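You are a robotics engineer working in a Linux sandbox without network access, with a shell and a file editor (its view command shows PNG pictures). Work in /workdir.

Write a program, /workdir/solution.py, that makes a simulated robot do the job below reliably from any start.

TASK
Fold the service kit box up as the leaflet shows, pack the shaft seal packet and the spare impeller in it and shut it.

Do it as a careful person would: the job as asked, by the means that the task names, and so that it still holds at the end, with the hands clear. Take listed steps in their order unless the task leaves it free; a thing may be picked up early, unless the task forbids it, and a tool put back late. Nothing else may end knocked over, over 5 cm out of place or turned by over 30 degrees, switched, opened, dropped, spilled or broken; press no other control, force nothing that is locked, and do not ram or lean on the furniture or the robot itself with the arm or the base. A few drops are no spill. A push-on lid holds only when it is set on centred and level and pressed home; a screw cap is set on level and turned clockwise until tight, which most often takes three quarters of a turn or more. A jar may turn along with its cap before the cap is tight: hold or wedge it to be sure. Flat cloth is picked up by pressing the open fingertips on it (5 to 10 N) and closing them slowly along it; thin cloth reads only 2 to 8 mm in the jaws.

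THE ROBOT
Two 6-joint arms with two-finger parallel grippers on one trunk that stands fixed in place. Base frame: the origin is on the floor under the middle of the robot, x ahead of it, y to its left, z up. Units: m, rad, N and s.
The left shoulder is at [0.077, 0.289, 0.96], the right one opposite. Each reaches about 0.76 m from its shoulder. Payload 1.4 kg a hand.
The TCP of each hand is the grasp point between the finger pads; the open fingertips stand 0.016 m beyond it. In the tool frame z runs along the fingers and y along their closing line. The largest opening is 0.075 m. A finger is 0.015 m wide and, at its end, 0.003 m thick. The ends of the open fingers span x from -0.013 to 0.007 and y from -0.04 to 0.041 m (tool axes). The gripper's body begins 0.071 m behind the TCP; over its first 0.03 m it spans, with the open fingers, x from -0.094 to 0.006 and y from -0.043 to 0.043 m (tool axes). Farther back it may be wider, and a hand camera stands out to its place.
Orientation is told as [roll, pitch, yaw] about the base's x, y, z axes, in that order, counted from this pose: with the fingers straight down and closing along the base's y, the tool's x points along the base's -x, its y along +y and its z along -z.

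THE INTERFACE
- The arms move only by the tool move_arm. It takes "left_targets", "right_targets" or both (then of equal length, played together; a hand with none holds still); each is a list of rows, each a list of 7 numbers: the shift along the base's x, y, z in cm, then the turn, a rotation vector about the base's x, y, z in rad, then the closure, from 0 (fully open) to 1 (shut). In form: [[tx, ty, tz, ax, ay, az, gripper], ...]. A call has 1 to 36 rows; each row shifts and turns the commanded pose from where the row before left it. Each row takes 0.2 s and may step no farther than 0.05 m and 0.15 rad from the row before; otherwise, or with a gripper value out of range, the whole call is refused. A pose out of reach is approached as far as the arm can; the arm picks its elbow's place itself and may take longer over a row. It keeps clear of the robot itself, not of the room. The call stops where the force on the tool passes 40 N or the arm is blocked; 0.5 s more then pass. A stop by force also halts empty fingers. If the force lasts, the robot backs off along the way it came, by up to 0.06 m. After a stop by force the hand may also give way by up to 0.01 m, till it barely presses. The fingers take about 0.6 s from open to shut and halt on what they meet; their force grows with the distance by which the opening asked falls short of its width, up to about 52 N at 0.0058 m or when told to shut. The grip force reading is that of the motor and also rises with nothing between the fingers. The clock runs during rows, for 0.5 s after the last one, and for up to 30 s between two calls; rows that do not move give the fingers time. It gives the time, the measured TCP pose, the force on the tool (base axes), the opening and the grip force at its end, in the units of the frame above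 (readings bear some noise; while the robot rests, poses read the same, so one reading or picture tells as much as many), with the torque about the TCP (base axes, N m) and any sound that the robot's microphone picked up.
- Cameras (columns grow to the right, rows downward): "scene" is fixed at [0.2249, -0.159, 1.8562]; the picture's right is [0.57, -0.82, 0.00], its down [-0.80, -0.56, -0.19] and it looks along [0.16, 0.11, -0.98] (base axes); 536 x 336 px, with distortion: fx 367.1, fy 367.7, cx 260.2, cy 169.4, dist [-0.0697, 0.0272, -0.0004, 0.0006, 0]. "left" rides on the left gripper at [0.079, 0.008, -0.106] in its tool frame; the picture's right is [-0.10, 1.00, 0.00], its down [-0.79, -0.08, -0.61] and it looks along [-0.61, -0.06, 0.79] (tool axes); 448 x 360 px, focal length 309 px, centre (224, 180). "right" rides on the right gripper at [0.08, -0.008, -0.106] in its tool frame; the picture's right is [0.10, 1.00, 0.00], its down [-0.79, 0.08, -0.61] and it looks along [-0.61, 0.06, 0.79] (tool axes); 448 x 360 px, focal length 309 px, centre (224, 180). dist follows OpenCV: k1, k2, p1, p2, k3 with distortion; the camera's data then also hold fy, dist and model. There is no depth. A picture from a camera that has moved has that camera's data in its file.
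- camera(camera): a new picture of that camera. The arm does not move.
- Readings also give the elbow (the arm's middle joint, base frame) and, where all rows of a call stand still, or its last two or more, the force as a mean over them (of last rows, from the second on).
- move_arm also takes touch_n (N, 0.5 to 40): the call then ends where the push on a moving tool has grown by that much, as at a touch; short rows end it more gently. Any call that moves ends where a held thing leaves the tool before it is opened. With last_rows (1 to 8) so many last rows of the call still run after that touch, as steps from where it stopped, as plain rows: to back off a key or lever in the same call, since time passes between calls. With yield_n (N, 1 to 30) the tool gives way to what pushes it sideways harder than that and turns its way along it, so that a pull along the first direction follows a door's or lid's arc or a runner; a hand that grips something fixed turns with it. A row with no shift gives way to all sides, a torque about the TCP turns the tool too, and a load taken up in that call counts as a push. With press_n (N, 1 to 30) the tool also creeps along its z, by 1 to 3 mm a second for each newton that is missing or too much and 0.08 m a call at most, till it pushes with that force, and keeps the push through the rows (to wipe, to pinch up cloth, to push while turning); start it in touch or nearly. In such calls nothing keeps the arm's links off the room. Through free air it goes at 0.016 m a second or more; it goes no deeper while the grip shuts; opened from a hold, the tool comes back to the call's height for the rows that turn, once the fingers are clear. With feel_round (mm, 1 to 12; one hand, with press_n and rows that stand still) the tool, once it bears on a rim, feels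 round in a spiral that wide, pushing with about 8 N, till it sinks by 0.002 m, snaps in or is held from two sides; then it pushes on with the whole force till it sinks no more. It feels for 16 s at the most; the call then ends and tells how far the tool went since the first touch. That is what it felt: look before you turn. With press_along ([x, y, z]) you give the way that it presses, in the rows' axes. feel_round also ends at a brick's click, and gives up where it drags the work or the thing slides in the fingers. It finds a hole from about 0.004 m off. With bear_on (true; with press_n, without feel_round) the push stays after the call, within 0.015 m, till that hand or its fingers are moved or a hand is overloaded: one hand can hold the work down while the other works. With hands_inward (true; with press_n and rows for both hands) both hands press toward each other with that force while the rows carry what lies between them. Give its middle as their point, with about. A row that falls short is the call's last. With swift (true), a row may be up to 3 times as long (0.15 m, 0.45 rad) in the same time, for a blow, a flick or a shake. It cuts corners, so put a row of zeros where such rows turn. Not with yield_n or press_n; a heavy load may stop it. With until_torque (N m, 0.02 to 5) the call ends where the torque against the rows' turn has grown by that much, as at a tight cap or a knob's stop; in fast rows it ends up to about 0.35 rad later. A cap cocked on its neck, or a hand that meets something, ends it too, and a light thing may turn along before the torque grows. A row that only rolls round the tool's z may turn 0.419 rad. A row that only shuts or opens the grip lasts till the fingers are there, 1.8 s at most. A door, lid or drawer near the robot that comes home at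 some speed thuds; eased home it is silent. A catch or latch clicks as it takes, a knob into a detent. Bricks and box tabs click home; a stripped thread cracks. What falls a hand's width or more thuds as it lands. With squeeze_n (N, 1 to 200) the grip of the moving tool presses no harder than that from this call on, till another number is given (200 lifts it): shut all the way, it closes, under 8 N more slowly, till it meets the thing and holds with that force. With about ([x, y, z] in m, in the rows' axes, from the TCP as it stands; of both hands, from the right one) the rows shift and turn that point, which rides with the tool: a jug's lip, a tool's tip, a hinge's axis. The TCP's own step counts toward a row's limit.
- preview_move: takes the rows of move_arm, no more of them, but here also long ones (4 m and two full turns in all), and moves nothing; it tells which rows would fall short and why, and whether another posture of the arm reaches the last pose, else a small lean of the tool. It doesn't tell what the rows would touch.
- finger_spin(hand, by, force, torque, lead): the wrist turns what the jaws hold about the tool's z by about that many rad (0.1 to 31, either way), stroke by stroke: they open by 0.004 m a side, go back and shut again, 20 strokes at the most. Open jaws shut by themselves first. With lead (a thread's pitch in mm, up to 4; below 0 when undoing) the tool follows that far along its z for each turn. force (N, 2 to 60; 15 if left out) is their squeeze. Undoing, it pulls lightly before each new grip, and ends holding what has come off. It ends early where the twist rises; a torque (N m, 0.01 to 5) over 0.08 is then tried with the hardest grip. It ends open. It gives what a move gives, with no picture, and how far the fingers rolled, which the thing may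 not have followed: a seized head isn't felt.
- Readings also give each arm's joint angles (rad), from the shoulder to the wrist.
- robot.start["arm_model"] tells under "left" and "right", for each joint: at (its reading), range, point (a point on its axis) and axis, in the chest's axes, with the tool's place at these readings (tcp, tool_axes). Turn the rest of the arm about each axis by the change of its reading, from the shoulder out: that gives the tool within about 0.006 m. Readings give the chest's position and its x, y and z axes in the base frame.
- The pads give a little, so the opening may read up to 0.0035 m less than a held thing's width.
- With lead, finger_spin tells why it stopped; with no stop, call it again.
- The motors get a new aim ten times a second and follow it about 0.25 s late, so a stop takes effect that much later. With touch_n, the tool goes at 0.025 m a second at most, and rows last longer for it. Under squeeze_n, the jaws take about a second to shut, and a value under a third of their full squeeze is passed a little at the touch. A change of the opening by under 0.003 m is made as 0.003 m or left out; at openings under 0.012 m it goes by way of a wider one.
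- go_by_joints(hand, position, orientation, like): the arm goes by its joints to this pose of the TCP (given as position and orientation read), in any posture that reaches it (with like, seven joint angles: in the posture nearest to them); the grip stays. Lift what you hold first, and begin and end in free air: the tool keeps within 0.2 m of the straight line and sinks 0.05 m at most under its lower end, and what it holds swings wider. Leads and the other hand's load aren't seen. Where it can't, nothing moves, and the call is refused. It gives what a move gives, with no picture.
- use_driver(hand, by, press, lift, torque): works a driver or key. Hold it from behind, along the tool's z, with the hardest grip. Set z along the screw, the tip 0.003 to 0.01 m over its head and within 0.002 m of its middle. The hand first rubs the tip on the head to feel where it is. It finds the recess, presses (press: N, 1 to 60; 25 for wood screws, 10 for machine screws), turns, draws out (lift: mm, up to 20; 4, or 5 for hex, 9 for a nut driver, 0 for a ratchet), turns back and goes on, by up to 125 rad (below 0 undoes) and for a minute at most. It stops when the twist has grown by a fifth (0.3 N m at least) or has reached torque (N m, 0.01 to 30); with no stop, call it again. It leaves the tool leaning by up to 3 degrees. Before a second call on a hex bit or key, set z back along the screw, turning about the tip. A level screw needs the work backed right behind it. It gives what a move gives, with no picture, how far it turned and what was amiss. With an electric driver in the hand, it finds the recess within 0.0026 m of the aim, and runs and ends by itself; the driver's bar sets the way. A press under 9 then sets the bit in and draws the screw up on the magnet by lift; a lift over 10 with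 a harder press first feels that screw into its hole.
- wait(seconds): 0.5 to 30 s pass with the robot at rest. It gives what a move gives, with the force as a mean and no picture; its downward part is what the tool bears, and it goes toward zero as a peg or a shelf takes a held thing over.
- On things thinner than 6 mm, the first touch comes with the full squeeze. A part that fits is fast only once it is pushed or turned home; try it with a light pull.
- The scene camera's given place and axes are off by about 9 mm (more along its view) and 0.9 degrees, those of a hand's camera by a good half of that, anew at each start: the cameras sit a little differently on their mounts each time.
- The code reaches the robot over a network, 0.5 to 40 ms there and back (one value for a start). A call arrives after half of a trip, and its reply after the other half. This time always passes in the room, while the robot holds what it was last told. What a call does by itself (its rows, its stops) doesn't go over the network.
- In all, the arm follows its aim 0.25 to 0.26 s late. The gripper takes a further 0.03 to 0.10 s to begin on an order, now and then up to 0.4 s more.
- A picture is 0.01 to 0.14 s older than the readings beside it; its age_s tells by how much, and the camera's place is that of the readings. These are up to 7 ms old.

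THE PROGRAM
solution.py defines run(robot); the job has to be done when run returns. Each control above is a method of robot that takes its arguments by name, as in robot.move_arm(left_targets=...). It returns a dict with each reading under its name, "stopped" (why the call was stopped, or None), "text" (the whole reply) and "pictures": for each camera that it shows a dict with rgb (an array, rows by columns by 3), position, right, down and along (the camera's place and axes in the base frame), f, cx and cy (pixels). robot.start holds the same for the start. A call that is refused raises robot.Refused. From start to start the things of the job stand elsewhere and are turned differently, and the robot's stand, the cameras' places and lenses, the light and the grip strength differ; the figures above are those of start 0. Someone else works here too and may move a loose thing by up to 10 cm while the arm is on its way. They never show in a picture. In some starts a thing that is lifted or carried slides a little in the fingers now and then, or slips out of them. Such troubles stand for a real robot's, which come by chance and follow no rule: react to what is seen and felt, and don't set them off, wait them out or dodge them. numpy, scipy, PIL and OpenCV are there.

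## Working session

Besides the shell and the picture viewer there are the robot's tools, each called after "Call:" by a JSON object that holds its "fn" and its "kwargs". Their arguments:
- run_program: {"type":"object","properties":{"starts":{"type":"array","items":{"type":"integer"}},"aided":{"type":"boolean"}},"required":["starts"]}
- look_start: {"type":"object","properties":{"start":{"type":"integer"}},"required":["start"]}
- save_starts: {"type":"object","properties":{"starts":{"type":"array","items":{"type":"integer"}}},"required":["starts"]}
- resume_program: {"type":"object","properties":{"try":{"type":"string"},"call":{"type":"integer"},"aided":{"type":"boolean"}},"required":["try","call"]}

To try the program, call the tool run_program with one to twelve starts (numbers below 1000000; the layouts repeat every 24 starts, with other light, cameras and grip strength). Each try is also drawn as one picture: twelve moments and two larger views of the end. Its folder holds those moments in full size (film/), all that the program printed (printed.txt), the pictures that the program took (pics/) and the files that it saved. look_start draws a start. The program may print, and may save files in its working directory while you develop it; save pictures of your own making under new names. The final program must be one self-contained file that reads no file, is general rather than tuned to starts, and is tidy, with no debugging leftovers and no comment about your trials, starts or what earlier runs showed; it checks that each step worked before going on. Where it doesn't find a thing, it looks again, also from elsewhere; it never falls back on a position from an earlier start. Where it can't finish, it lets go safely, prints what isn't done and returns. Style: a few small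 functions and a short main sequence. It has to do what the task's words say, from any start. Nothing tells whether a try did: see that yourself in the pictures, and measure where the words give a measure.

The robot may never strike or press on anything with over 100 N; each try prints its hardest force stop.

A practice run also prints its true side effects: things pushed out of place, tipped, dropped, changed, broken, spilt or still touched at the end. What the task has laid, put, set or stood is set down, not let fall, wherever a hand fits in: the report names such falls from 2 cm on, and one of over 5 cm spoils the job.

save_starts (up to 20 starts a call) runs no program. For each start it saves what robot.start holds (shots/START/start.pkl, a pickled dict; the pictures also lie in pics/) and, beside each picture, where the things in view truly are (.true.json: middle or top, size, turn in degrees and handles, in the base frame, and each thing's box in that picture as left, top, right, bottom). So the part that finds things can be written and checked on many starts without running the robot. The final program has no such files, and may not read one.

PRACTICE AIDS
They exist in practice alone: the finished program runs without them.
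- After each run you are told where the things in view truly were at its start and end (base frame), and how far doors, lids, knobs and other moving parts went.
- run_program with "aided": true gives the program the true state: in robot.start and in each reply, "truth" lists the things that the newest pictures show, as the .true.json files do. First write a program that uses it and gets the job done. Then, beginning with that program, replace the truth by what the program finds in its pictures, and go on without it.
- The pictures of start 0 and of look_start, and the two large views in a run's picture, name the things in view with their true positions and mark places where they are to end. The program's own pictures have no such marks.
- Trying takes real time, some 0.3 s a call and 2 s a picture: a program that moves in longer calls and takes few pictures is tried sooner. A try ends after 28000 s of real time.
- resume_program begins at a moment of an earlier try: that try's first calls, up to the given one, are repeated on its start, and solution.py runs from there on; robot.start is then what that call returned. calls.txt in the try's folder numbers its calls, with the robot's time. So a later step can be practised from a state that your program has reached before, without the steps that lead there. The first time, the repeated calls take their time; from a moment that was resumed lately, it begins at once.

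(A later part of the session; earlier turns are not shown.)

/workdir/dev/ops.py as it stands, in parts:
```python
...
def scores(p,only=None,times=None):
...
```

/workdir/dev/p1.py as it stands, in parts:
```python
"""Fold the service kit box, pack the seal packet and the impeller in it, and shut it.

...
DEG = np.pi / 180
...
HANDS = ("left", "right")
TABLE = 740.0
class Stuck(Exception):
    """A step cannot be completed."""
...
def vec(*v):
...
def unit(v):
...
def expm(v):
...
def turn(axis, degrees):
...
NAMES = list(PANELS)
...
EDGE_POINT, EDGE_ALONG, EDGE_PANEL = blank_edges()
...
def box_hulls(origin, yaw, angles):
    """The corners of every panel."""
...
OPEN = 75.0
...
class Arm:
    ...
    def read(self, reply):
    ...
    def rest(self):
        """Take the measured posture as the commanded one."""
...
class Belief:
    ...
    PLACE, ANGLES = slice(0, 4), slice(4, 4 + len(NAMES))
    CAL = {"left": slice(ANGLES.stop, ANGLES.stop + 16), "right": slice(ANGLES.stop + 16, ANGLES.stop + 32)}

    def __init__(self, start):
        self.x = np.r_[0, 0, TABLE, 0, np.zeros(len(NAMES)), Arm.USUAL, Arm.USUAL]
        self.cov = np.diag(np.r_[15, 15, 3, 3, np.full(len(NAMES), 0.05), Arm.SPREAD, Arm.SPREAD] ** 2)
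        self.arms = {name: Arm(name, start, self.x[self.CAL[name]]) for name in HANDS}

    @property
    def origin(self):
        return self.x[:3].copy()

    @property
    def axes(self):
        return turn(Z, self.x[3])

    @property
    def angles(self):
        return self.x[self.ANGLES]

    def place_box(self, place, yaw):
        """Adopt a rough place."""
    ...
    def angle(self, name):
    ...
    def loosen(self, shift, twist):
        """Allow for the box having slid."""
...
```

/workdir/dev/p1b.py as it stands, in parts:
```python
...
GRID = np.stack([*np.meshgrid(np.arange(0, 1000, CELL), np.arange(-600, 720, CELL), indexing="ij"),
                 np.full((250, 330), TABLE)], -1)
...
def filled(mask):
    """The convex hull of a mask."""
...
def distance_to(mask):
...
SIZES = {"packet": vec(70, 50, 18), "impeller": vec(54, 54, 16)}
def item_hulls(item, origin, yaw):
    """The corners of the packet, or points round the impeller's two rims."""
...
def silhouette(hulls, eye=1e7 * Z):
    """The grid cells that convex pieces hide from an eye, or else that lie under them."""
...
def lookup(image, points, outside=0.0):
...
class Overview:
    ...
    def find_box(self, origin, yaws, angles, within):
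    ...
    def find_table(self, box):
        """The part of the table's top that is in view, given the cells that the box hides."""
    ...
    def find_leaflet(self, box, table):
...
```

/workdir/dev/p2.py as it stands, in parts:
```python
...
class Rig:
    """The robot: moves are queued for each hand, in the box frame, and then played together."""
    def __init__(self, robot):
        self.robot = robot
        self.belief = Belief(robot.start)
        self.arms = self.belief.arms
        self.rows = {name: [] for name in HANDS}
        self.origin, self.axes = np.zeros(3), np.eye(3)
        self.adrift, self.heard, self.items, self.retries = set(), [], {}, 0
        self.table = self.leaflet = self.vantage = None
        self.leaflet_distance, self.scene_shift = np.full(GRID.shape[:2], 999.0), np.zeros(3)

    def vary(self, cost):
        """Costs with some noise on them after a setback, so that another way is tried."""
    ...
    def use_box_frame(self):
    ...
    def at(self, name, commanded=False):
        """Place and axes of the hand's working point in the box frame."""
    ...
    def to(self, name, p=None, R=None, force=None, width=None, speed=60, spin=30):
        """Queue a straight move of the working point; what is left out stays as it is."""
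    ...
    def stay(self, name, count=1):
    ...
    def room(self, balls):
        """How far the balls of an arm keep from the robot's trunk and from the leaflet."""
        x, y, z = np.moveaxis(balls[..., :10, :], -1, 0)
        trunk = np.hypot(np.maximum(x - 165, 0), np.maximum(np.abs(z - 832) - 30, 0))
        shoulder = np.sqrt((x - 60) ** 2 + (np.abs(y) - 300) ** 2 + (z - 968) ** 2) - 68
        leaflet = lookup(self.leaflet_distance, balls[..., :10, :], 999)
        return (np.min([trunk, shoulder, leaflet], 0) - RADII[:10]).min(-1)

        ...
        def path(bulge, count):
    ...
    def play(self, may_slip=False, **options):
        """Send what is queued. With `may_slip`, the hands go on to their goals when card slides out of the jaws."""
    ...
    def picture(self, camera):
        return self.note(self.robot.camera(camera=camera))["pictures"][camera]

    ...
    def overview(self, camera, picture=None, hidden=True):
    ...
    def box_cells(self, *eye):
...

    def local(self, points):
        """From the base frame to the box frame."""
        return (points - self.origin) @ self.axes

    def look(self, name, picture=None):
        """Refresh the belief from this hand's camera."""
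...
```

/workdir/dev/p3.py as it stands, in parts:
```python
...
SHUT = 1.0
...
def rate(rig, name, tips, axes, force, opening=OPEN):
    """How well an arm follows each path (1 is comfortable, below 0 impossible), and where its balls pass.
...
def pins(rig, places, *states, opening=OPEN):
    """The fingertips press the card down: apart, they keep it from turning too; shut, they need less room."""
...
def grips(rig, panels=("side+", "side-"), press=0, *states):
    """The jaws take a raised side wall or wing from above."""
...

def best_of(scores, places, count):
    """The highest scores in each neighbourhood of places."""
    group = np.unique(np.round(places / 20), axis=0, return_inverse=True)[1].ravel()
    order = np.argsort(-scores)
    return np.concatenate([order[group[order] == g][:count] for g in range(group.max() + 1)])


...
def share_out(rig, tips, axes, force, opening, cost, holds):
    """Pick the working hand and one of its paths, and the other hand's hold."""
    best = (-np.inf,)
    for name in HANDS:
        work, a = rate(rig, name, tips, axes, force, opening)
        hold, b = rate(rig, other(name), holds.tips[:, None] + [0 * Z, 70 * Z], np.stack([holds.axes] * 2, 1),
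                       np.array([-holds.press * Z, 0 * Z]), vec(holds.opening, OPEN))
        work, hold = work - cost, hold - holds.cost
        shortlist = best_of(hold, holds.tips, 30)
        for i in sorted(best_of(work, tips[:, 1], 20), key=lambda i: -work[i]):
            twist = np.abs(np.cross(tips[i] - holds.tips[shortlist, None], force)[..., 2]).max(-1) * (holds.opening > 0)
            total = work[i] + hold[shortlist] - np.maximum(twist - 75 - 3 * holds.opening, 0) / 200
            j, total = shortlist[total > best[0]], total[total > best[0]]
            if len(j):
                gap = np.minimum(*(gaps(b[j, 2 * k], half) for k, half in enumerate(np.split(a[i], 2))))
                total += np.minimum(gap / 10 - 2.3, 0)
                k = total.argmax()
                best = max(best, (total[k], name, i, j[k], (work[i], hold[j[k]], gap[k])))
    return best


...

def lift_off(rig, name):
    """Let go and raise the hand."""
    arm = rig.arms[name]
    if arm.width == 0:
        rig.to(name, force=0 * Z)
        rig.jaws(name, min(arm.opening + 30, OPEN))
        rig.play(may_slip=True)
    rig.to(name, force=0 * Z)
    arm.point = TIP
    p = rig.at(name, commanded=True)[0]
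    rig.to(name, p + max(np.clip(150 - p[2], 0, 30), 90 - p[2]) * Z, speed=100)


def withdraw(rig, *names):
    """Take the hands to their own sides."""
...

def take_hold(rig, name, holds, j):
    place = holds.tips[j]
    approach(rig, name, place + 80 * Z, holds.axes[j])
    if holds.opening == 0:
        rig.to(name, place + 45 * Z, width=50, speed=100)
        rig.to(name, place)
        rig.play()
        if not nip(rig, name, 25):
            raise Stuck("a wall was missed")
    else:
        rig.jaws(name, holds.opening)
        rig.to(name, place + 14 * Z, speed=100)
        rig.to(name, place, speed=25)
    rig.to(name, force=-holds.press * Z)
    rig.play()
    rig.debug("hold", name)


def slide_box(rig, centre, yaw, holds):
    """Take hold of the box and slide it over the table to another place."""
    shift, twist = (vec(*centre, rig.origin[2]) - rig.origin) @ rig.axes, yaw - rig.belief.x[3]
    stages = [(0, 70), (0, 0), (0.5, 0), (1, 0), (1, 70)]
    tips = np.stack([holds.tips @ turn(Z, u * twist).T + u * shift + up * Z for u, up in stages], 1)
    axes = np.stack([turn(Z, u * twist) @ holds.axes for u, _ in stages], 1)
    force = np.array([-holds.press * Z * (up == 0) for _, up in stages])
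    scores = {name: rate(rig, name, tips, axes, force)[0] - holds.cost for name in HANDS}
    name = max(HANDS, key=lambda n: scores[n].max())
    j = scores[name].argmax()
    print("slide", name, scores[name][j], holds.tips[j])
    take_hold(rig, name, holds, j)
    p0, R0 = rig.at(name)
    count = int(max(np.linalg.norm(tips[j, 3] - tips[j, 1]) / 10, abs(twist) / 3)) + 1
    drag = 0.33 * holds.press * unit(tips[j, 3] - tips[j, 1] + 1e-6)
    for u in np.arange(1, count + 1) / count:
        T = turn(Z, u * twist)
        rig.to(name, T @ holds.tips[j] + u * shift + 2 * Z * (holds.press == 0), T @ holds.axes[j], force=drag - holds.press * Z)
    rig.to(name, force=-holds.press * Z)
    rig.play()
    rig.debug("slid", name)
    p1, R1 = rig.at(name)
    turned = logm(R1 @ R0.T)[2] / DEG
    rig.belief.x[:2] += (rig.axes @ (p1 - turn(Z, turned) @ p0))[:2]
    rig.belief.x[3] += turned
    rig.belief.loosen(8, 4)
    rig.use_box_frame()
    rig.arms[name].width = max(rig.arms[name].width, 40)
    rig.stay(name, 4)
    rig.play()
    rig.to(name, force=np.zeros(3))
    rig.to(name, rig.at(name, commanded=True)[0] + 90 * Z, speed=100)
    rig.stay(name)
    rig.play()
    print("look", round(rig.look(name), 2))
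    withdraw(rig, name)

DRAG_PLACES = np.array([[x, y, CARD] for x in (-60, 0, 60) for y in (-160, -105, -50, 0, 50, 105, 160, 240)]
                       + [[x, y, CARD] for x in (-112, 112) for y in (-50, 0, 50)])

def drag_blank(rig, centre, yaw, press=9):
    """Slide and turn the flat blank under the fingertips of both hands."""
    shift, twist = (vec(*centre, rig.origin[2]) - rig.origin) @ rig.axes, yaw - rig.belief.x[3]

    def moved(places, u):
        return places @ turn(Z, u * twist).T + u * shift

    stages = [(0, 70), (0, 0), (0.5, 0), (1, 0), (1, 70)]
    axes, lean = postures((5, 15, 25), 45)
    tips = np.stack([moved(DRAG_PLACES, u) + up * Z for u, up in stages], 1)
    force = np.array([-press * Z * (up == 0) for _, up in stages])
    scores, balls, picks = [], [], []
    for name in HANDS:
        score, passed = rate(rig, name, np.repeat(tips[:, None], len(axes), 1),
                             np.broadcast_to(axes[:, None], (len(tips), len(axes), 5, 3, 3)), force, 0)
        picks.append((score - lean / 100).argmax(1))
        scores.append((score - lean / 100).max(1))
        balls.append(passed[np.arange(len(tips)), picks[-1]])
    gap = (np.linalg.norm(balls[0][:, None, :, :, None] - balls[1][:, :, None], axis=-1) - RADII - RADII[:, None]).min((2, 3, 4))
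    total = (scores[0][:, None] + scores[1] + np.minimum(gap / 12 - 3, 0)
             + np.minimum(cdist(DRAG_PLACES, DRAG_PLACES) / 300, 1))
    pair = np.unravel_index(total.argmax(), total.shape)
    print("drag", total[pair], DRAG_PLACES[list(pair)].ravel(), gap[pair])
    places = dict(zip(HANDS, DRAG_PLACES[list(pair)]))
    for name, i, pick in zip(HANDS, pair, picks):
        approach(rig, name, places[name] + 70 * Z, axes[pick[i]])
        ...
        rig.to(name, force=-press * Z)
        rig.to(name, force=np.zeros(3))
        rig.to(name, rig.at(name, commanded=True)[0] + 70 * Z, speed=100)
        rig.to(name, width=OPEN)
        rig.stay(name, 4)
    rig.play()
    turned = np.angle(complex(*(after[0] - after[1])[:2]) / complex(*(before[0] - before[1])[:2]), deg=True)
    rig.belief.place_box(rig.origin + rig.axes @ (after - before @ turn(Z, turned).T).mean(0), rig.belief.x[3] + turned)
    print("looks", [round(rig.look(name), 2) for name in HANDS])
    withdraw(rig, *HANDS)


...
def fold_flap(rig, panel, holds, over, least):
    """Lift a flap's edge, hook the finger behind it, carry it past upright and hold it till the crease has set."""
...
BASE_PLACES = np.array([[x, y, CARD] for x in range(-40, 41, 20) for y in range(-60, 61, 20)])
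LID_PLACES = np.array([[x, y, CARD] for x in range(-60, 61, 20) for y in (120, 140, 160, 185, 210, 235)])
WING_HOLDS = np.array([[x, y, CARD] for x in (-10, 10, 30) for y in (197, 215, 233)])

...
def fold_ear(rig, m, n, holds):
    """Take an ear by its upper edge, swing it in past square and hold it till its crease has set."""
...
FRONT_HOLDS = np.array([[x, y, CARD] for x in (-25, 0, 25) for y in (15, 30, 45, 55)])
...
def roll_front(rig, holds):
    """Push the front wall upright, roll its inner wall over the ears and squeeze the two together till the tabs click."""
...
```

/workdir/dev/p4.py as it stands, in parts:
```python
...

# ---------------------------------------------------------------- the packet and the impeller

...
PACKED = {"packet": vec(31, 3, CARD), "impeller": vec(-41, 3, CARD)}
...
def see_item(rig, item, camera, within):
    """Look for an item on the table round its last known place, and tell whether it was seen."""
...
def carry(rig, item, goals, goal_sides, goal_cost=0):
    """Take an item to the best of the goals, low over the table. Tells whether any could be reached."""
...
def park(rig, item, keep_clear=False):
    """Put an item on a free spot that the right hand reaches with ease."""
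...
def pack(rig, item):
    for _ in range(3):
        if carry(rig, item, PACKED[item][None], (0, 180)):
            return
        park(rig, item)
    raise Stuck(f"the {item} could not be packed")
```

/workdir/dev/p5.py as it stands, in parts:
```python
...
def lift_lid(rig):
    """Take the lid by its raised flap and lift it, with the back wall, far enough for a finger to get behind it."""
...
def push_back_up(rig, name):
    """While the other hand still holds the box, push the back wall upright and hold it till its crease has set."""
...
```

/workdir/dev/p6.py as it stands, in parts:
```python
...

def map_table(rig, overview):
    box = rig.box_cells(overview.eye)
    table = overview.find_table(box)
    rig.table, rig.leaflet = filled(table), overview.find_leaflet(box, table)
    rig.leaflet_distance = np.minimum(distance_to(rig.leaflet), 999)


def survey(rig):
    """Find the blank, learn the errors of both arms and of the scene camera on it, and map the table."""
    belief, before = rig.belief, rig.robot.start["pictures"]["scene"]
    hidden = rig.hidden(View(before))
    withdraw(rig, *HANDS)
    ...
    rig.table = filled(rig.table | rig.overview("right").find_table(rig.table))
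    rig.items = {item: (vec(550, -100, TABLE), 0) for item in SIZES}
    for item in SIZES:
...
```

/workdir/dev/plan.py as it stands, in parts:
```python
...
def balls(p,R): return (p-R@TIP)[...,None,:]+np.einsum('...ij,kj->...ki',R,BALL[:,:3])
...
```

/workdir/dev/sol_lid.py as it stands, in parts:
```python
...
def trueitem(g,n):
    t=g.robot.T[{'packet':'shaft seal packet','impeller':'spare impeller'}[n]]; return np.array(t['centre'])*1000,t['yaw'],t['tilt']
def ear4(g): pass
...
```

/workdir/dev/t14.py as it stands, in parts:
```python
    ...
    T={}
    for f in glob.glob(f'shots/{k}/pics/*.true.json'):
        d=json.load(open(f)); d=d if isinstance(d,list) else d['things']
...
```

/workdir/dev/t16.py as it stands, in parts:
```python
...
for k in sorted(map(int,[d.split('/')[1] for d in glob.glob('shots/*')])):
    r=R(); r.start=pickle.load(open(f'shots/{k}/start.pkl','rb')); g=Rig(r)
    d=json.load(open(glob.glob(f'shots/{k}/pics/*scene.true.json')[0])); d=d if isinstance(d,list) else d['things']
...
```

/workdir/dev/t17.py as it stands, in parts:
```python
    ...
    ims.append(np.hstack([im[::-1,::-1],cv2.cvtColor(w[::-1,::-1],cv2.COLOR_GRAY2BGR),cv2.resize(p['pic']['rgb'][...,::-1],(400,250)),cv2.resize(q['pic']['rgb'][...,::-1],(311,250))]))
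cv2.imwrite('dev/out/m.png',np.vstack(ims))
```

```bash
cd /workdir; cat > dev/t18.py <<'E'
import pickle,sys,numpy as np
xs,ys,ws,names,S=pickle.load(open('/workdir/dev/grid.pkl','rb'))
def show(ops):
    M=S[...,[names.index(o) for o in ops]].min(-1)
    print(ops,'rows x, cols y=%d..%d'%(ys[0],ys[-1])); print('    '+' '.join(('yaw%d'%w).ljust(8) for w in ws))
    for i,x in enumerate(xs): print(int(x),*(''.join('.' if not v>0.2 else str(min(int(v*5),9)) for v in M[i,:,k]) for k in range(len(ws))))
for a in sys.argv[1:]: show(a.split(','))
E
for i in $(seq 56); do [ -f dev/grid.pkl ] && break; sleep 10; done; python3 dev/t18.py side- side+ fe+ fe- front,roll be+ be-,flap wing- wing+ lift pack,shut
```

```text
['side-'] rows x, cols y=-110..170
    yaw-20   yaw-5    yaw10    yaw25    yaw40    yaw55    yaw70    yaw85   
335 .5788888 ....1111 344..... 99998751 99999999 99999999 99999999 99999999
368 23888889 21.25678 8773.222 98889833 99999999 99999999 99999999 99999999
401 18888889 22116778 87441224 88888876 99999999 99999999 99999999 99999999
434 78888888 12216778 87742132 88888887 99999999 99999999 99999999 99999999
467 78878888 32126776 87761241 88888888 99999999 99999999 99999999 99999999
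500 67788888 32257754 877752.. 88887888 99999981 9999999. 99999996 99999998
533 77788883 1124552. 5777641. 88888773 899988.. 9999993. 99999972 99999975
566 7788751. .1233... .355431. 588887.. 88888... 999884.. 9998763. 9988786.
['side+'] rows x, cols y=-110..170
    yaw-20   yaw-5    yaw10    yaw25    yaw40    yaw55    yaw70    yaw85   
335 ........ ........ ........ ........ .......1 12334455 55556666 55566666
368 .....22. 1....122 1.....23 1.....24 ..123345 55556666 56666666 55566666
401 2......2 42..1333 32...245 ...11344 .1455555 35566666 56666666 55566666
434 ........ 332...21 ....1344 ......23 ..124444 13455556 45566666 55566666
467 ........ ........ ....1233 .......2 .....112 ..244444 14455666 35556666
500 ........ ........ ........ .......1 ........ ....1222 .1144444 13455666
533 ........ ........ ........ ........ ........ ........ ...12221 ..144452
566 ........ ........ ........ ........ ........ ........ ........ ....121.
['fe+'] rows x, cols y=-110..170
    yaw-20   yaw-5    yaw10    yaw25    yaw40    yaw55    yaw70    yaw85   
335 8888852. 9998888. 8889981. 888882.. 7777.... ..1..... ........ 1.......
368 9888863. 9998883. 888993.. 8888.... 778..... .11..... ........ 111.....
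401 9888863. 899983.. 88884... 886..... 54...... ........ ........ .221....
434 988883.. 89981... 884..... 5....... ........ ........ ........ ........
467 8888.... 886..... ........ ........ ........ ........ ........ ........
500 882..... ........ ........ ........ ........ ........ ........ ........
533 ........ ........ ........ ........ ........ ........ ........ ........
566 ........ ........ ........ ........ ........ ........ ........ ........
['fe-'] rows x, cols y=-110..170
    yaw-20   yaw-5    yaw10    yaw25    yaw40    yaw55    yaw70    yaw85   
335 ........ 2....... 8885.... 8888884. 88888887 77766655 45664555 ....3335
368 ........ 85...... 88872... 98888851 99888887 77777788 77776777 .234665.
401 ........ 85...... 88873... 98888851 99998888 88888887 77777773 245776..
434 ........ 86...... 88874... 98888853 99998887 89998871 8888873. 12366...
467 ........ 851..... 88874... 98888862 9999887. 8988882. 88887... ..12....
500 ........ 851..... 88884... 9888874. 998887.. 888882.. 5672.... ........
533 ........ 74...... 88873... 988875.. 88876... 8774.... 2....... ........
566 ........ 72...... 88852... 88772... 8872.... 2....... ........ ........
['front', 'roll'] rows x, cols y=-110..170
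    yaw-20   yaw-5    yaw10    yaw25    yaw40    yaw55    yaw70    yaw85   
335 99999999 99999999 99999999 99889999 88766567 75421134 44112666 64..5678
368 99999999 99999999 99999999 99999999 77666558 55554435 4211...4 64.35666
401 99999999 99999999 99999999 99999999 99999887 444331.. 1....... 63......
434 99999999 99999998 99999998 99999998 7777776. 5551.... ........ ........
467 99999998 99999996 99999986 99998871 666653.. ........ ........ ........
500 99999741 9999995. 9999986. 788887.. 22...... ........ ........ ........
533 9999752. 999986.. 998987.. 66665... ........ ........ ........ ........
566 99653... 77765... 58774... ........ ........ ........ ........ ........
['be+'] rows x, cols y=-110..170
    yaw-20   yaw-5    yaw10    yaw25    yaw40    yaw55    yaw70    yaw85   
335 .3667777 67777777 56777777 65666677 56656666 ...46666 .....266 .......4
368 ..577777 .7777777 36677777 66666677 66666666 ..266666 .....466 .......3
401 ...17677 ..577777 .2467777 46666677 66666666 .1466767 .....565 .......3
434 .....355 ....7777 ...26777 .4666667 36766666 .256677. ....256. .......2
467 ........ ......36 ....1456 ..336666 .366666. .366672. ....253. .......3
500 ........ ........ ........ .....321 ..1466.. ..5663.. ....35.. ........
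533 ........ ........ ........ ........ ........ ...3.... ....2... ........
566 ........ ........ ........ ........ ........ ........ ........ ........
['be-', 'flap'] rows x, cols y=-110..170
    yaw-20   yaw-5    yaw10    yaw25    yaw40    yaw55    yaw70    yaw85   
335 ........ ...2.... ........ ........ ........ ........ ........ ........
368 441..... 33652... 877663.. 3333333. 11112222 ........ ........ ........
401 543..... 62655... 777777.. 8888885. 77778883 ........ ........ ........
434 654..... 76653... 777774.. 8888873. 8888887. 66777775 ........ ........
467 555..... 7766.... 77777... 888887.. 7888873. 4777777. ........ ........
500 45...... 666..... 77772... 88888... 778887.. .577772. .....11. ........
533 3....... 663..... 7775.... 78873... 77887... .36675.. .......1 .......6
566 ........ 63...... 774..... 7773.... 7777.... .1354... ......42 ......36
['wing-'] rows x, cols y=-110..170
    yaw-20   yaw-5    yaw10    yaw25    yaw40    yaw55    yaw70    yaw85   
335 899895.. 688884.. ........ ........ ........ ........ ........ ........
368 88885... 78887... ........ ........ ........ ........ ........ ........
401 88883... 78883... 4..42... 52...... 33333332 22222222 33333333 .3223445
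434 8884.... 7884.... ..43.... 75533... 88888764 88888888 77777778 88888887
467 873..... 774..... ........ 83421... 9999998. 99999998 99999989 99999999
500 41...... 54...... 4....... 875421.. 9999995. 9999999. 99999999 99999999
533 ........ ........ 551..... 87752... 999998.. 9999997. 99999999 99999999
566 ........ ........ 33...... 88771... 99999... 999999.. 99999998 99999999
['wing+'] rows x, cols y=-110..170
    yaw-20   yaw-5    yaw10    yaw25    yaw40    yaw55    yaw70    yaw85   
335 .2453... 113662.. 2.1343.. ........ ........ ........ ........ ........
368 ........ 13455... 2447643. ....34.. ......11 ........ ........ ........
401 ........ 23343... 246775.. 5877465. 1..1.33. ........ ........ ........
434 ........ ........ 188865.. 9998773. ..14645. 21...... ........ ........
467 ........ ........ 27777... 879675.. .599956. ..1.466. ......1. ........
500 ........ ........ 5666.... 548674.. .499953. ..356992 ....1169 ......22
533 ........ ........ 11...... .3454... .8896... ...7794. .....699 12..4446
566 ........ ........ ........ 2543.... .7893... ..18792. ...15799 65666657
['lift'] rows x, cols y=-110..170
    yaw-20   yaw-5    yaw10    yaw25    yaw40    yaw55    yaw70    yaw85   
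335 45555555 44555555 24455555 .2112344 ........ ........ ........ ........
368 55555555 45555555 35555555 .1223444 ......11 ........ ........ ........
401 45555554 45555555 34555555 .1334445 ...1.112 ........ ........ ........
434 44555433 45555555 34455555 13344555 ...12222 ........ ........ ........
467 3444332. 34555555 33445555 12345555 ...1333. ........ ........ ........
500 233322.. 23445554 23444555 12344453 ........ ........ ........ ........
533 .22..... 12344443 12344554 ..2334.. ........ ........ ........ ........
566 ........ ..233321 .223443. ..22.... ........ ........ ........ ........
['pack', 'shut'] rows x, cols y=-110..170
    yaw-20   yaw-5    yaw10    yaw25    yaw40    yaw55    yaw70    yaw85   
335 8888887. 8888885. 8888885. 99998982 88884147 .1111... ........ ........
368 988888.. 9999986. 9999988. 9999998. 8889867. 667662.. ........ ........
401 998887.. 999988.. 999998.. 9999981. 8888885. 677776.. 1....... ........
434 89888... 99998... 999986.. 999998.. 788887.. 66664... 1....... ........
467 8888.... 99985... 99988... 88888... 77776... ........ ........ ........
500 677..... 8986.... 9988.... 8887.... 6665.... ........ ........ ........
533 16...... 782..... 887..... 777..... ........ ........ ........ ........
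566 ........ 6....... 6....... 4....... ........ ........ ........ ........
```

```bash
cd /workdir; python3 - <<'E'
s=open('dev/p2.py').read()
s=s.replace("        self.table = self.leaflet = self.vantage = None\n","        self.table = self.table_depth = self.leaflet = self.reserved = self.vantage = None\n")
s=s.replace("self.leaflet_distance, self.scene_shift = np.full(GRID.shape[:2], 999.0), np.zeros(3)","self.leaflet_distance, self.leaflet_lean = np.full(GRID.shape[:2], 999.0), np.zeros(3)\n        self.scene_shift = np.zeros(3)")
s=s.replace("leaflet = lookup(self.leaflet_distance, balls[..., :10, :], 999)","leaflet = 0.9 * lookup(self.leaflet_distance, balls[..., :10, :] - (z[..., None] - TABLE) * self.leaflet_lean, 999)")
s=s.replace('''    def local(self, points):''','''    def overhang(self, points):
        """By how much points in the box frame are too near the table's edge to be pressed on."""
        return np.maximum(15 - lookup(self.table_depth, self.origin + points @ self.axes.T), 0)

    def local(self, points):''')
open('dev/p2.py','w').write(s)
s=open('dev/p1.py').read()
s=s.replace('''    @property
    def angles(self):''','''    @property
    def pose(self):
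        return self.x[[0, 1, 3]]

    @property
    def angles(self):''')
open('dev/p1.py','w').write(s)
s=open('dev/p3.py').read()
s=s.replace("        work, hold = work - cost, hold - holds.cost\n","        work, hold = work - cost, hold - hold_cost(rig, holds)\n")
s=s.replace('''def best_of(''','''def hold_cost(rig, holds):
    """The holds' own costs, and those of pressing where the table does not back the card."""
    spread = holds.opening / 2 * holds.axes[:, :, 1]
    return holds.cost + holds.press / 300 * (rig.overhang(holds.tips + spread) + rig.overhang(holds.tips - spread))


def best_of(''')
a=s.index("def slide_box"); b=s.index("    take_hold(rig, name, holds, j)\n    p0, R0")
s=s[:a]+'''def way_to(rig, pose):
    """The shift in the box frame and the turn that lead to a pose."""
    return rig.local(vec(*pose[:2], rig.origin[2])), pose[2] - rig.belief.x[3]


def slide_box(rig, pose, holds):
    """Take the box by a wall and slide it over the table to a pose, or as far toward it as one hand can go."""
    stages, best = [(0, 70), (0, 0), (0.5, 0), (1, 0), (1, 70)], (-np.inf,)
    for share, name in product((1, 0.7, 0.5, 0.3), HANDS):
        shift, twist = (share * part for part in way_to(rig, pose))
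        tips = np.stack([holds.tips @ turn(Z, u * twist).T + u * shift + up * Z for u, up in stages], 1)
        axes = np.stack([turn(Z, u * twist) @ holds.axes for u, _ in stages], 1)
        score = rate(rig, name, tips, axes, np.zeros((5, 3)))[0] - rig.vary(holds.cost) + share / 2
        if score.max() > best[0]:
            best = score.max(), name, score.argmax(), shift, twist, tips
    score, name, j, shift, twist, tips = best
    print("slide", name, round(score, 2), holds.tips[j], shift, round(twist))
'''+s[b:]
s=s.replace('''    drag = 0.33 * holds.press * unit(tips[j, 3] - tips[j, 1] + 1e-6)
''','')
s=s.replace('''        rig.to(name, T @ holds.tips[j] + u * shift + 2 * Z * (holds.press == 0), T @ holds.axes[j], force=drag - holds.press * Z)
    rig.to(name, force=-holds.press * Z)
''','''        rig.to(name, T @ holds.tips[j] + u * shift + 2 * Z, T @ holds.axes[j])
    rig.stay(name)
''')
a=s.index("    rig.arms[name].width = max(rig.arms[name].width, 40)"); b=s.index("DRAG_PLACES = ")
s=s[:a]+'''    lift_off(rig, name)
    rig.to(name, rig.at(name, commanded=True)[0] + 25 * Z, width=OPEN)
    rig.stay(name, 3)
    rig.play()
    share = rig.look(name)
    print("look", round(share, 2))
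    withdraw(rig, name)


'''+s[b:]
s=s.replace('''def drag_blank(rig, centre, yaw, press=9):
    """Slide and turn the flat blank under the fingertips of both hands."""
    shift, twist = (vec(*centre, rig.origin[2]) - rig.origin) @ rig.axes, yaw - rig.belief.x[3]
''','''def drag_blank(rig, pose, press=9):
    """Slide and turn the flat blank under the fingertips of both hands."""
    shift, twist = way_to(rig, pose)
''')
s=s.replace("        scores.append((score - lean / 100).max(1))\n","        scores.append(rig.vary((score - lean / 100).max(1)) - np.maximum(rig.overhang(tips - 0 * Z).max(1), 0) / 8)\n".replace("np.maximum(rig.overhang(tips - 0 * Z).max(1), 0)","rig.overhang(tips).max(1)"))
s=s.replace('''    print("looks", [round(rig.look(name), 2) for name in HANDS])
''','''    shares = [rig.look(name) for name in HANDS]
    print("looks", np.round(shares, 2).tolist())
''')
open('dev/p3.py','w').write(s)
s=open('dev/p6.py').read()
a=s.index("def map_table"); b=s.index("def survey")
s=s[:a]+'''def map_table(rig, overview):
    box = rig.box_cells(overview.eye)
    table = overview.find_table(box)
    rig.table, rig.leaflet = filled(table), overview.find_leaflet(box, table)
    if rig.leaflet.any():
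        rig.leaflet_distance = distance_to(rig.leaflet)
        toward = GRID[rig.leaflet] - rig.belief.origin
        rig.leaflet_lean = 0.4 * unit(toward[np.linalg.norm(toward, axis=1).argmin()] * [1, 1, 0])


'''+s[b:]
s=s.replace('''    rig.items = {item''','''    rig.table_depth = distance_to(~rig.table) - distance_to(rig.table)
    rig.items = {item''')
s+='''

# Where the arms can do each step: poses of the box (x, y, yaw) that span such a region, the handiest first.
# Then the points of the box that need the table under them, with the margin that each wants.
BAYS = {
    "sides": ([(405, 70, 62), (400, 0, 60), (385, 160, 55), (455, 130, 75), (430, 20, 74), (360, 50, 58), (420, 170, 64)],
              [(-149, 0, 35), (149, 0, 35), (0, 50, 60)]),
    "ear-": ([(405, 70, 55), (400, -70, 25), (400, 60, 28), (500, -40, 30), (385, 160, 55), (440, 110, 68), (380, 0, 62)],
             [(0, 20, 60)]),
    "ear+": ([(375, -10, 12), (345, -60, 30), (345, 50, 12), (350, 85, -5), (400, -60, 15), (400, 35, -5), (425, -20, -5)],
             [(0, 20, 60), (0, 160, 40)]),
    "front": ([(412, 60, 27), (350, -50, 30), (360, 130, 20), (420, 130, 30), (470, 50, 20), (450, -50, 0), (370, 90, 0)],
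              [(0, -195, 35), (-45, -72, 20), (0, 20, 60)]),
    "back ear+": ([(412, 60, 27), (360, -40, 30), (370, 130, 10), (435, 50, 25), (430, 135, 25), (400, 130, 42)],
                  [(0, 20, 60)]),
    "flap": ([(412, 60, 27), (405, -60, 25), (405, 95, 28), (420, 110, 40), (500, -50, 22), (490, 50, 28), (420, -60, 40)],
             [(0, 326, 35), (0, 200, 60), (0, 0, 50)]),
    "wing-": ([(485, 0, 39), (440, -80, 42), (445, 110, 45), (480, 130, 55), (560, -50, 29), (560, 10, 36), (510, -70, 32)],
              [(-136, 215, 35), (0, 0, 50)]),
    "wing+": ([(485, 0, 39), (434, -70, 25), (434, 35, 25), (470, 35, 38), (525, -30, 40), (500, 40, 41), (445, -10, 12)],
              [(0, 215, 60), (0, 0, 50)]),
    "back": ([(420, 40, 10), (400, 130, 5), (455, 50, 10), (450, 130, 22), (440, -30, 0), (370, -30, 5), (435, 10, 23)],
             [(-86, 0, 15), (0, 0, 60)]),
    "lid": ([(415, 30, 12), (360, -60, 25), (360, 85, 15), (420, 70, 25), (460, -10, 10), (440, -60, 0), (400, 40, 0)],
            [(-60, -60, 15), (0, 0, 60)]),
}
POSE_SCALE = vec(14, 14, 4)
ROLLED = np.array([90 * (n.startswith(("side", "front")) or n in ("top", "inner")) for n in NAMES])


def best_pose(rig, bay, now):
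    """The pose in a bay where the box is well borne and clear of the leaflet; the present one if it will do."""
    corners, supports = (np.array(part, float) for part in BAYS[bay])
    poses = np.random.default_rng(0).dirichlet(np.full(len(corners), 0.2), 1500) @ corners
    outside = np.linalg.norm((poses - now) / POSE_SCALE, axis=1).min() > 1
    poses = np.r_[[now], poses]

    def placed(points):
        return poses[:, None] * [1, 1, 0] + points @ expm(poses[:, 2:] * DEG * Z).swapaxes(1, 2)

    overhang = np.maximum(supports[:, 2] - lookup(rig.table_depth, placed(supports * [1, 1, 0])), 0).sum(1)
    leaflet = lookup(rig.leaflet_distance, placed(EDGE_POINT[::8]), 999).min(1)
    cost = overhang / 12 + (np.maximum(70 - leaflet, 0) / 30) ** 2 + np.linalg.norm((poses - corners[0]) / POSE_SCALE, axis=1) / 15
    cost[0] += 99 if outside else -0.9
    return poses[cost.argmin()]


def swept(start, goal, angles):
    """The cells that the box passes over between two poses."""
    return silhouette([hull for x, y, yaw in np.linspace(start, goal, 8) for hull in box_hulls(vec(x, y, TABLE), yaw, angles)])


def reserve_room(rig):
    """Mark the part of the table that the box will need."""
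    rig.reserved, now = rig.box_cells(), rig.belief.pose
    for k, bay in enumerate(BAYS):
        before, now = now, best_pose(rig, bay, now)
        rig.reserved |= swept(before, now, ROLLED * (k > list(BAYS).index("front")))


def clear_way(rig, way):
    """Put aside any item that lies in the way."""
    for item in list(rig.items):
        see_item(rig, item, "scene", 130)
        if lookup(distance_to(way), rig.items[item][0][None]) < np.linalg.norm(SIZES[item][:2]) / 2 + 18:
            park(rig, item, rig.reserved | way)


def bring_box(rig, bay):
    """Move the box to where the arms can do the next step."""
    for _ in range(8):
        now = rig.belief.pose
        goal = best_pose(rig, bay, now)
        if np.linalg.norm((goal - now) / POSE_SCALE) < 1:
            return
        print("bring", bay, now, goal)
        clear_way(rig, swept(now, goal, rig.belief.angles))
        walls = [wall for wall in ("side+", "side-") if rig.belief.angle(wall) > 75]
        if walls:
            slide_box(rig, goal, grips(rig, walls))
        else:
            drag_blank(rig, now + (goal - now) / max(1, np.linalg.norm((goal - now) / vec(130, 130, 28))))
    raise Stuck("the box could not be brought within reach")


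def make_room(rig):
    reserve_room(rig)
    clear_way(rig, rig.reserved)


def fold_side(rig, panel):
    fold_flap(rig, panel, pins(rig, BASE_PLACES, {panel: 152}), 152, 82)


def fold_wing(rig, panel):
    if panel == "wing-":
        holds = pins(rig, LID_PLACES, {panel: 138})
    else:
        holds = pins(rig, WING_HOLDS, {panel: 138}, opening=SHUT)
    fold_flap(rig, panel, holds, 152, 84)


def turn_ear(rig, m, n):
    panel = ("front" if n < 0 else "back") + " ear" + "+-"[m < 0]
    fold_ear(rig, m, n, grips(rig) if (m, n) == (1, 1) else pins(rig, np.r_[BASE_PLACES[::2], LID_PLACES[::2]], {panel: 141}))


def fold_front(rig):
    fold_flap(rig, "front", pins(rig, FRONT_HOLDS), 92, 35)


def fold_inner(rig):
    roll_front(rig, pins(rig, FRONT_HOLDS))


def fold_lid_flap(rig):
    fold_flap(rig, "flap", pins(rig, LID_PLACES, {"flap": 105}), 105, 35)


def raise_back(rig):
    push_back_up(rig, lift_lid(rig))


STEPS = [
    ("make room on the table", None, make_room),
    ("fold the left side wall up", "sides", fold_side, "side-"),
    ("fold the right side wall up", "sides", fold_side, "side+"),
    ("turn the left front ear in", "ear-", turn_ear, -1, -1),
    ("turn the right front ear in", "ear+", turn_ear, 1, -1),
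    ("fold the front wall up", "front", fold_front),
    ("roll the inner wall in till its tabs click", "front", fold_inner),
    ("turn the right back ear in", "back ear+", turn_ear, 1, 1),
    ("turn the left back ear in", "flap", turn_ear, -1, 1),
    ("fold the lid's flap", "flap", fold_lid_flap),
    ("fold the lid's left wing", "wing-", fold_wing, "wing-"),
    ("fold the lid's right wing", "wing+", fold_wing, "wing+"),
    ("fold the back wall up", "back", raise_back),
    ("pack the seal packet", "lid", pack, "packet"),
    ("pack the impeller", "lid", pack, "impeller"),
    ("shut the lid", "lid", shut_lid),
]


def let_go(rig):
    """Stop whatever was going on and take both hands away, the higher one first."""
    for name, arm in rig.arms.items():
        if rig.rows[name]:
            arm.rest()
            rig.adrift.add(name)
        rig.rows[name] = []
    withdraw(rig, *sorted(HANDS, key=lambda name: -rig.at(name)[0][2]))


def find_box_again(rig):
    belief = rig.belief
    place, yaw, agrees = rig.overview("scene").find_box(belief.origin, belief.x[3] + np.arange(-40, 41, 2), belief.angles, 160)
    print("again", place, yaw, round(agrees, 2))
    if agrees > 0.7 and np.linalg.norm((vec(*place[:2], yaw) - belief.pose) / POSE_SCALE) > 2:
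        belief.place_box(place, yaw)
        rig.use_box_frame()
    belief.loosen(6, 2)


def attempt(rig, bay, step, *arguments):
    """Do a step; after a setback let go, look at the box again and try in another way."""
    for rig.retries in range(4):
        try:
            if rig.retries:
                let_go(rig)
                find_box_again(rig)
            if bay:
                bring_box(rig, bay)
            return step(rig, *arguments)
        except Stuck as trouble:
            setback = trouble
            rig.debug(f"SETBACK {trouble}", "left")
    raise setback
'''
open('dev/p6.py','w').write(s)
s=open('dev/p3.py').read()
s=s.replace("for x in (-10, 10, 30) for y in (197, 215, 233)","for x in (10, -10, -30) for y in (197, 215, 233)")
open('dev/p3.py','w').write(s)
s=open('dev/p4.py').read()
s=s.replace('''        if carry(rig, item, PACKED[item][None], (0, 180)):
            return''','''        if carry(rig, item, PACKED[item][None], (0, 180)):
            del rig.items[item]
            return''')
open('dev/p4.py','w').write(s)
E
cat > dev/t19.py <<'E'
import sys,pickle,json,glob,time; sys.path.insert(0,'/workdir/dev')
from p6 import *
np.set_printoptions(precision=0,suppress=True,linewidth=200)
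class R: pass
ims=[]
for k in range(24):
    r=R(); r.start=pickle.load(open(f'shots/{k}/start.pkl','rb')); g=Rig(r); T={}
    for f in glob.glob(f'shots/{k}/pics/*.true.json'):
        d=json.load(open(f)); d=d if isinstance(d,list) else d['things']
        for x in d: T[x['name']]=x
    b=T['service kit box']; c=np.array(b['centre'])*1000; c[2]=TABLE
    o=g.overview('scene',r.start['pictures']['scene'])
    pl,yaw,ag=o.find_box(c,b['yaw']+np.arange(-4,5,2),g.belief.angles,80)
    g.belief.place_box(c,b['yaw']); g.scene_shift=c-pl; g.use_box_frame()
    map_table(g,g.overview('scene',r.start['pictures']['scene'])); g.table_depth=distance_to(~g.table)-distance_to(g.table)
    reserve_room(g)
    im=np.zeros(g.table.shape+(3,),np.uint8); im[g.table]=160; im[g.leaflet]=(150,220,250); im[g.reserved]=im[g.reserved]//2+np.uint8([30,55,85])
    now=g.belief.pose; s=f'{k:2d}'
    for bay in BAYS:
        p=best_pose(g,bay,now); sup=np.array(BAYS[bay][1],float)
        over=np.maximum(sup[:,2]-lookup(g.table_depth,vec(*p[:2],0)+(sup*[1,1,0])@turn(Z,p[2]).T),0).max()
        lf=lookup(g.leaflet_distance,vec(*p[:2],0)+EDGE_POINT@turn(Z,p[2]).T,999).min()
        s+=' |'+('=' if (p==now).all() else '%d,%d,%d'%tuple(p))+(f' O{over:.0f}' if over>8 else '')+(f' L{lf:.0f}' if lf<45 else ''); now=p
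    print(s)
    for n,kk in (('packet','shaft seal packet'),('impeller','spare impeller')):
        if kk in T: im[silhouette(item_hulls(n,np.array(T[kk]['centre'])*1000,T[kk]['yaw']))]=(200,80,0) if n=='packet' else (0,200,255)
    im[np.abs(np.linalg.norm(GRID[...,:2]-[60,-300],axis=2)-600)<2]=255
    im=im[220:20:-1,290:40:-1].copy(); cv2.putText(im,str(k),(3,14),0,0.5,(0,0,255),1); ims.append(im)
cv2.imwrite('dev/out/m.png',np.vstack([np.hstack(ims[i:i+6]) for i in range(0,24,6)]))
E
python3 dev/t19.py
```

```text
 0 |370,75,58 |385,35,52 |374,-9,12 |405,54,25 |= |409,46,27 |460,-30,42 |449,-25,30 |399,7,12 |=
 1 |405,69,62 |= |374,-9,12 |411,60,26 |= |= |484,0,39 |= |420,40,10 |=
 2 |405,69,62 |= |374,-9,12 |411,60,26 |= |461,54,27 |553,-3,34 L0 |469,-1,35 |420,40,10 |=
 3 |= |405,69,54 |374,-9,12 |411,60,26 |= |415,50,28 |484,0,39 |= |420,40,10 |=
 4 |= |405,69,54 |374,-9,12 |405,50,26 |= |436,0,25 |484,0,39 |= |418,22,17 |=
 5 |407,79,62 |= |374,-9,12 |411,60,26 |= |= O11 |484,0,39 |= |408,26,13 |=
 6 |420,93,65 |= |374,-9,12 |411,60,26 |= |417,31,29 |484,0,39 |= |420,40,10 |=
 7 |405,69,62 |= |374,-9,12 |411,60,26 |= |460,60,27 |540,-52,31 |485,0,38 |420,40,10 |=
 8 |449,121,73 |405,69,54 |390,12,2 |411,60,26 |= |= |510,18,36 |= |420,40,10 |= O10
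 9 |405,69,62 |= |374,-9,12 |401,54,28 |= |= |484,0,39 |= |413,-3,17 |=
10 |448,117,73 |405,69,54 |380,18,4 |411,60,26 |= |= |510,18,36 |= |418,41,14 |=
11 |398,44,59 L38 |= L38 |355,-42,23 |359,-20,29 |= |419,-33,38 |476,-62,37 |434,-69,25 L40 |370,-29,5 L4 |367,-38,24
12 |425,88,69 |= |374,-9,12 |411,60,26 |= |= |484,0,39 |= |415,31,10 |=
13 |= |405,69,54 |374,-9,12 |398,37,27 |= |= |484,0,39 |= |412,2,16 |=
14 |420,88,66 |= |374,-9,12 |411,60,26 |= |= |484,0,39 |= |420,40,10 |=
15 |405,69,62 |= |374,-9,12 |411,60,26 |= |477,51,28 |518,-66,31 O33 L34 |472,6,35 |420,40,10 |=
16 |405,69,62 |= |374,-9,12 |411,60,26 |= |= |484,0,39 |= |408,26,13 |=
17 |423,87,66 |= |374,-9,12 |411,60,26 |= |= |484,0,39 |= |420,40,10 |=
18 |386,160,55 O60 |= |350,84,-4 |361,129,20 O156 |394,112,27 |420,109,39 O22 |445,110,45 O36 |434,34,25 O96 |400,129,4 |361,84,15 O40
19 |405,69,62 |= |374,-9,12 |411,60,26 |= |442,51,27 |510,18,36 O26 L16 |460,10,34 |420,40,10 |=
20 |415,73,66 |= |377,-10,11 |411,60,26 |= |460,35,26 |559,-49,29 |485,2,37 |420,40,10 |=
21 |421,93,66 |= |374,-9,12 |411,60,26 |= |= |484,0,39 |= |420,40,10 |=
22 |409,84,63 |= |374,-9,12 |411,60,26 |= |= O11 |484,0,39 |= |420,40,10 |=
23 |405,69,62 |= |374,-9,12 |411,60,26 |= |462,46,27 |518,-66,31 O12 |464,0,34 |420,40,10 |=
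```

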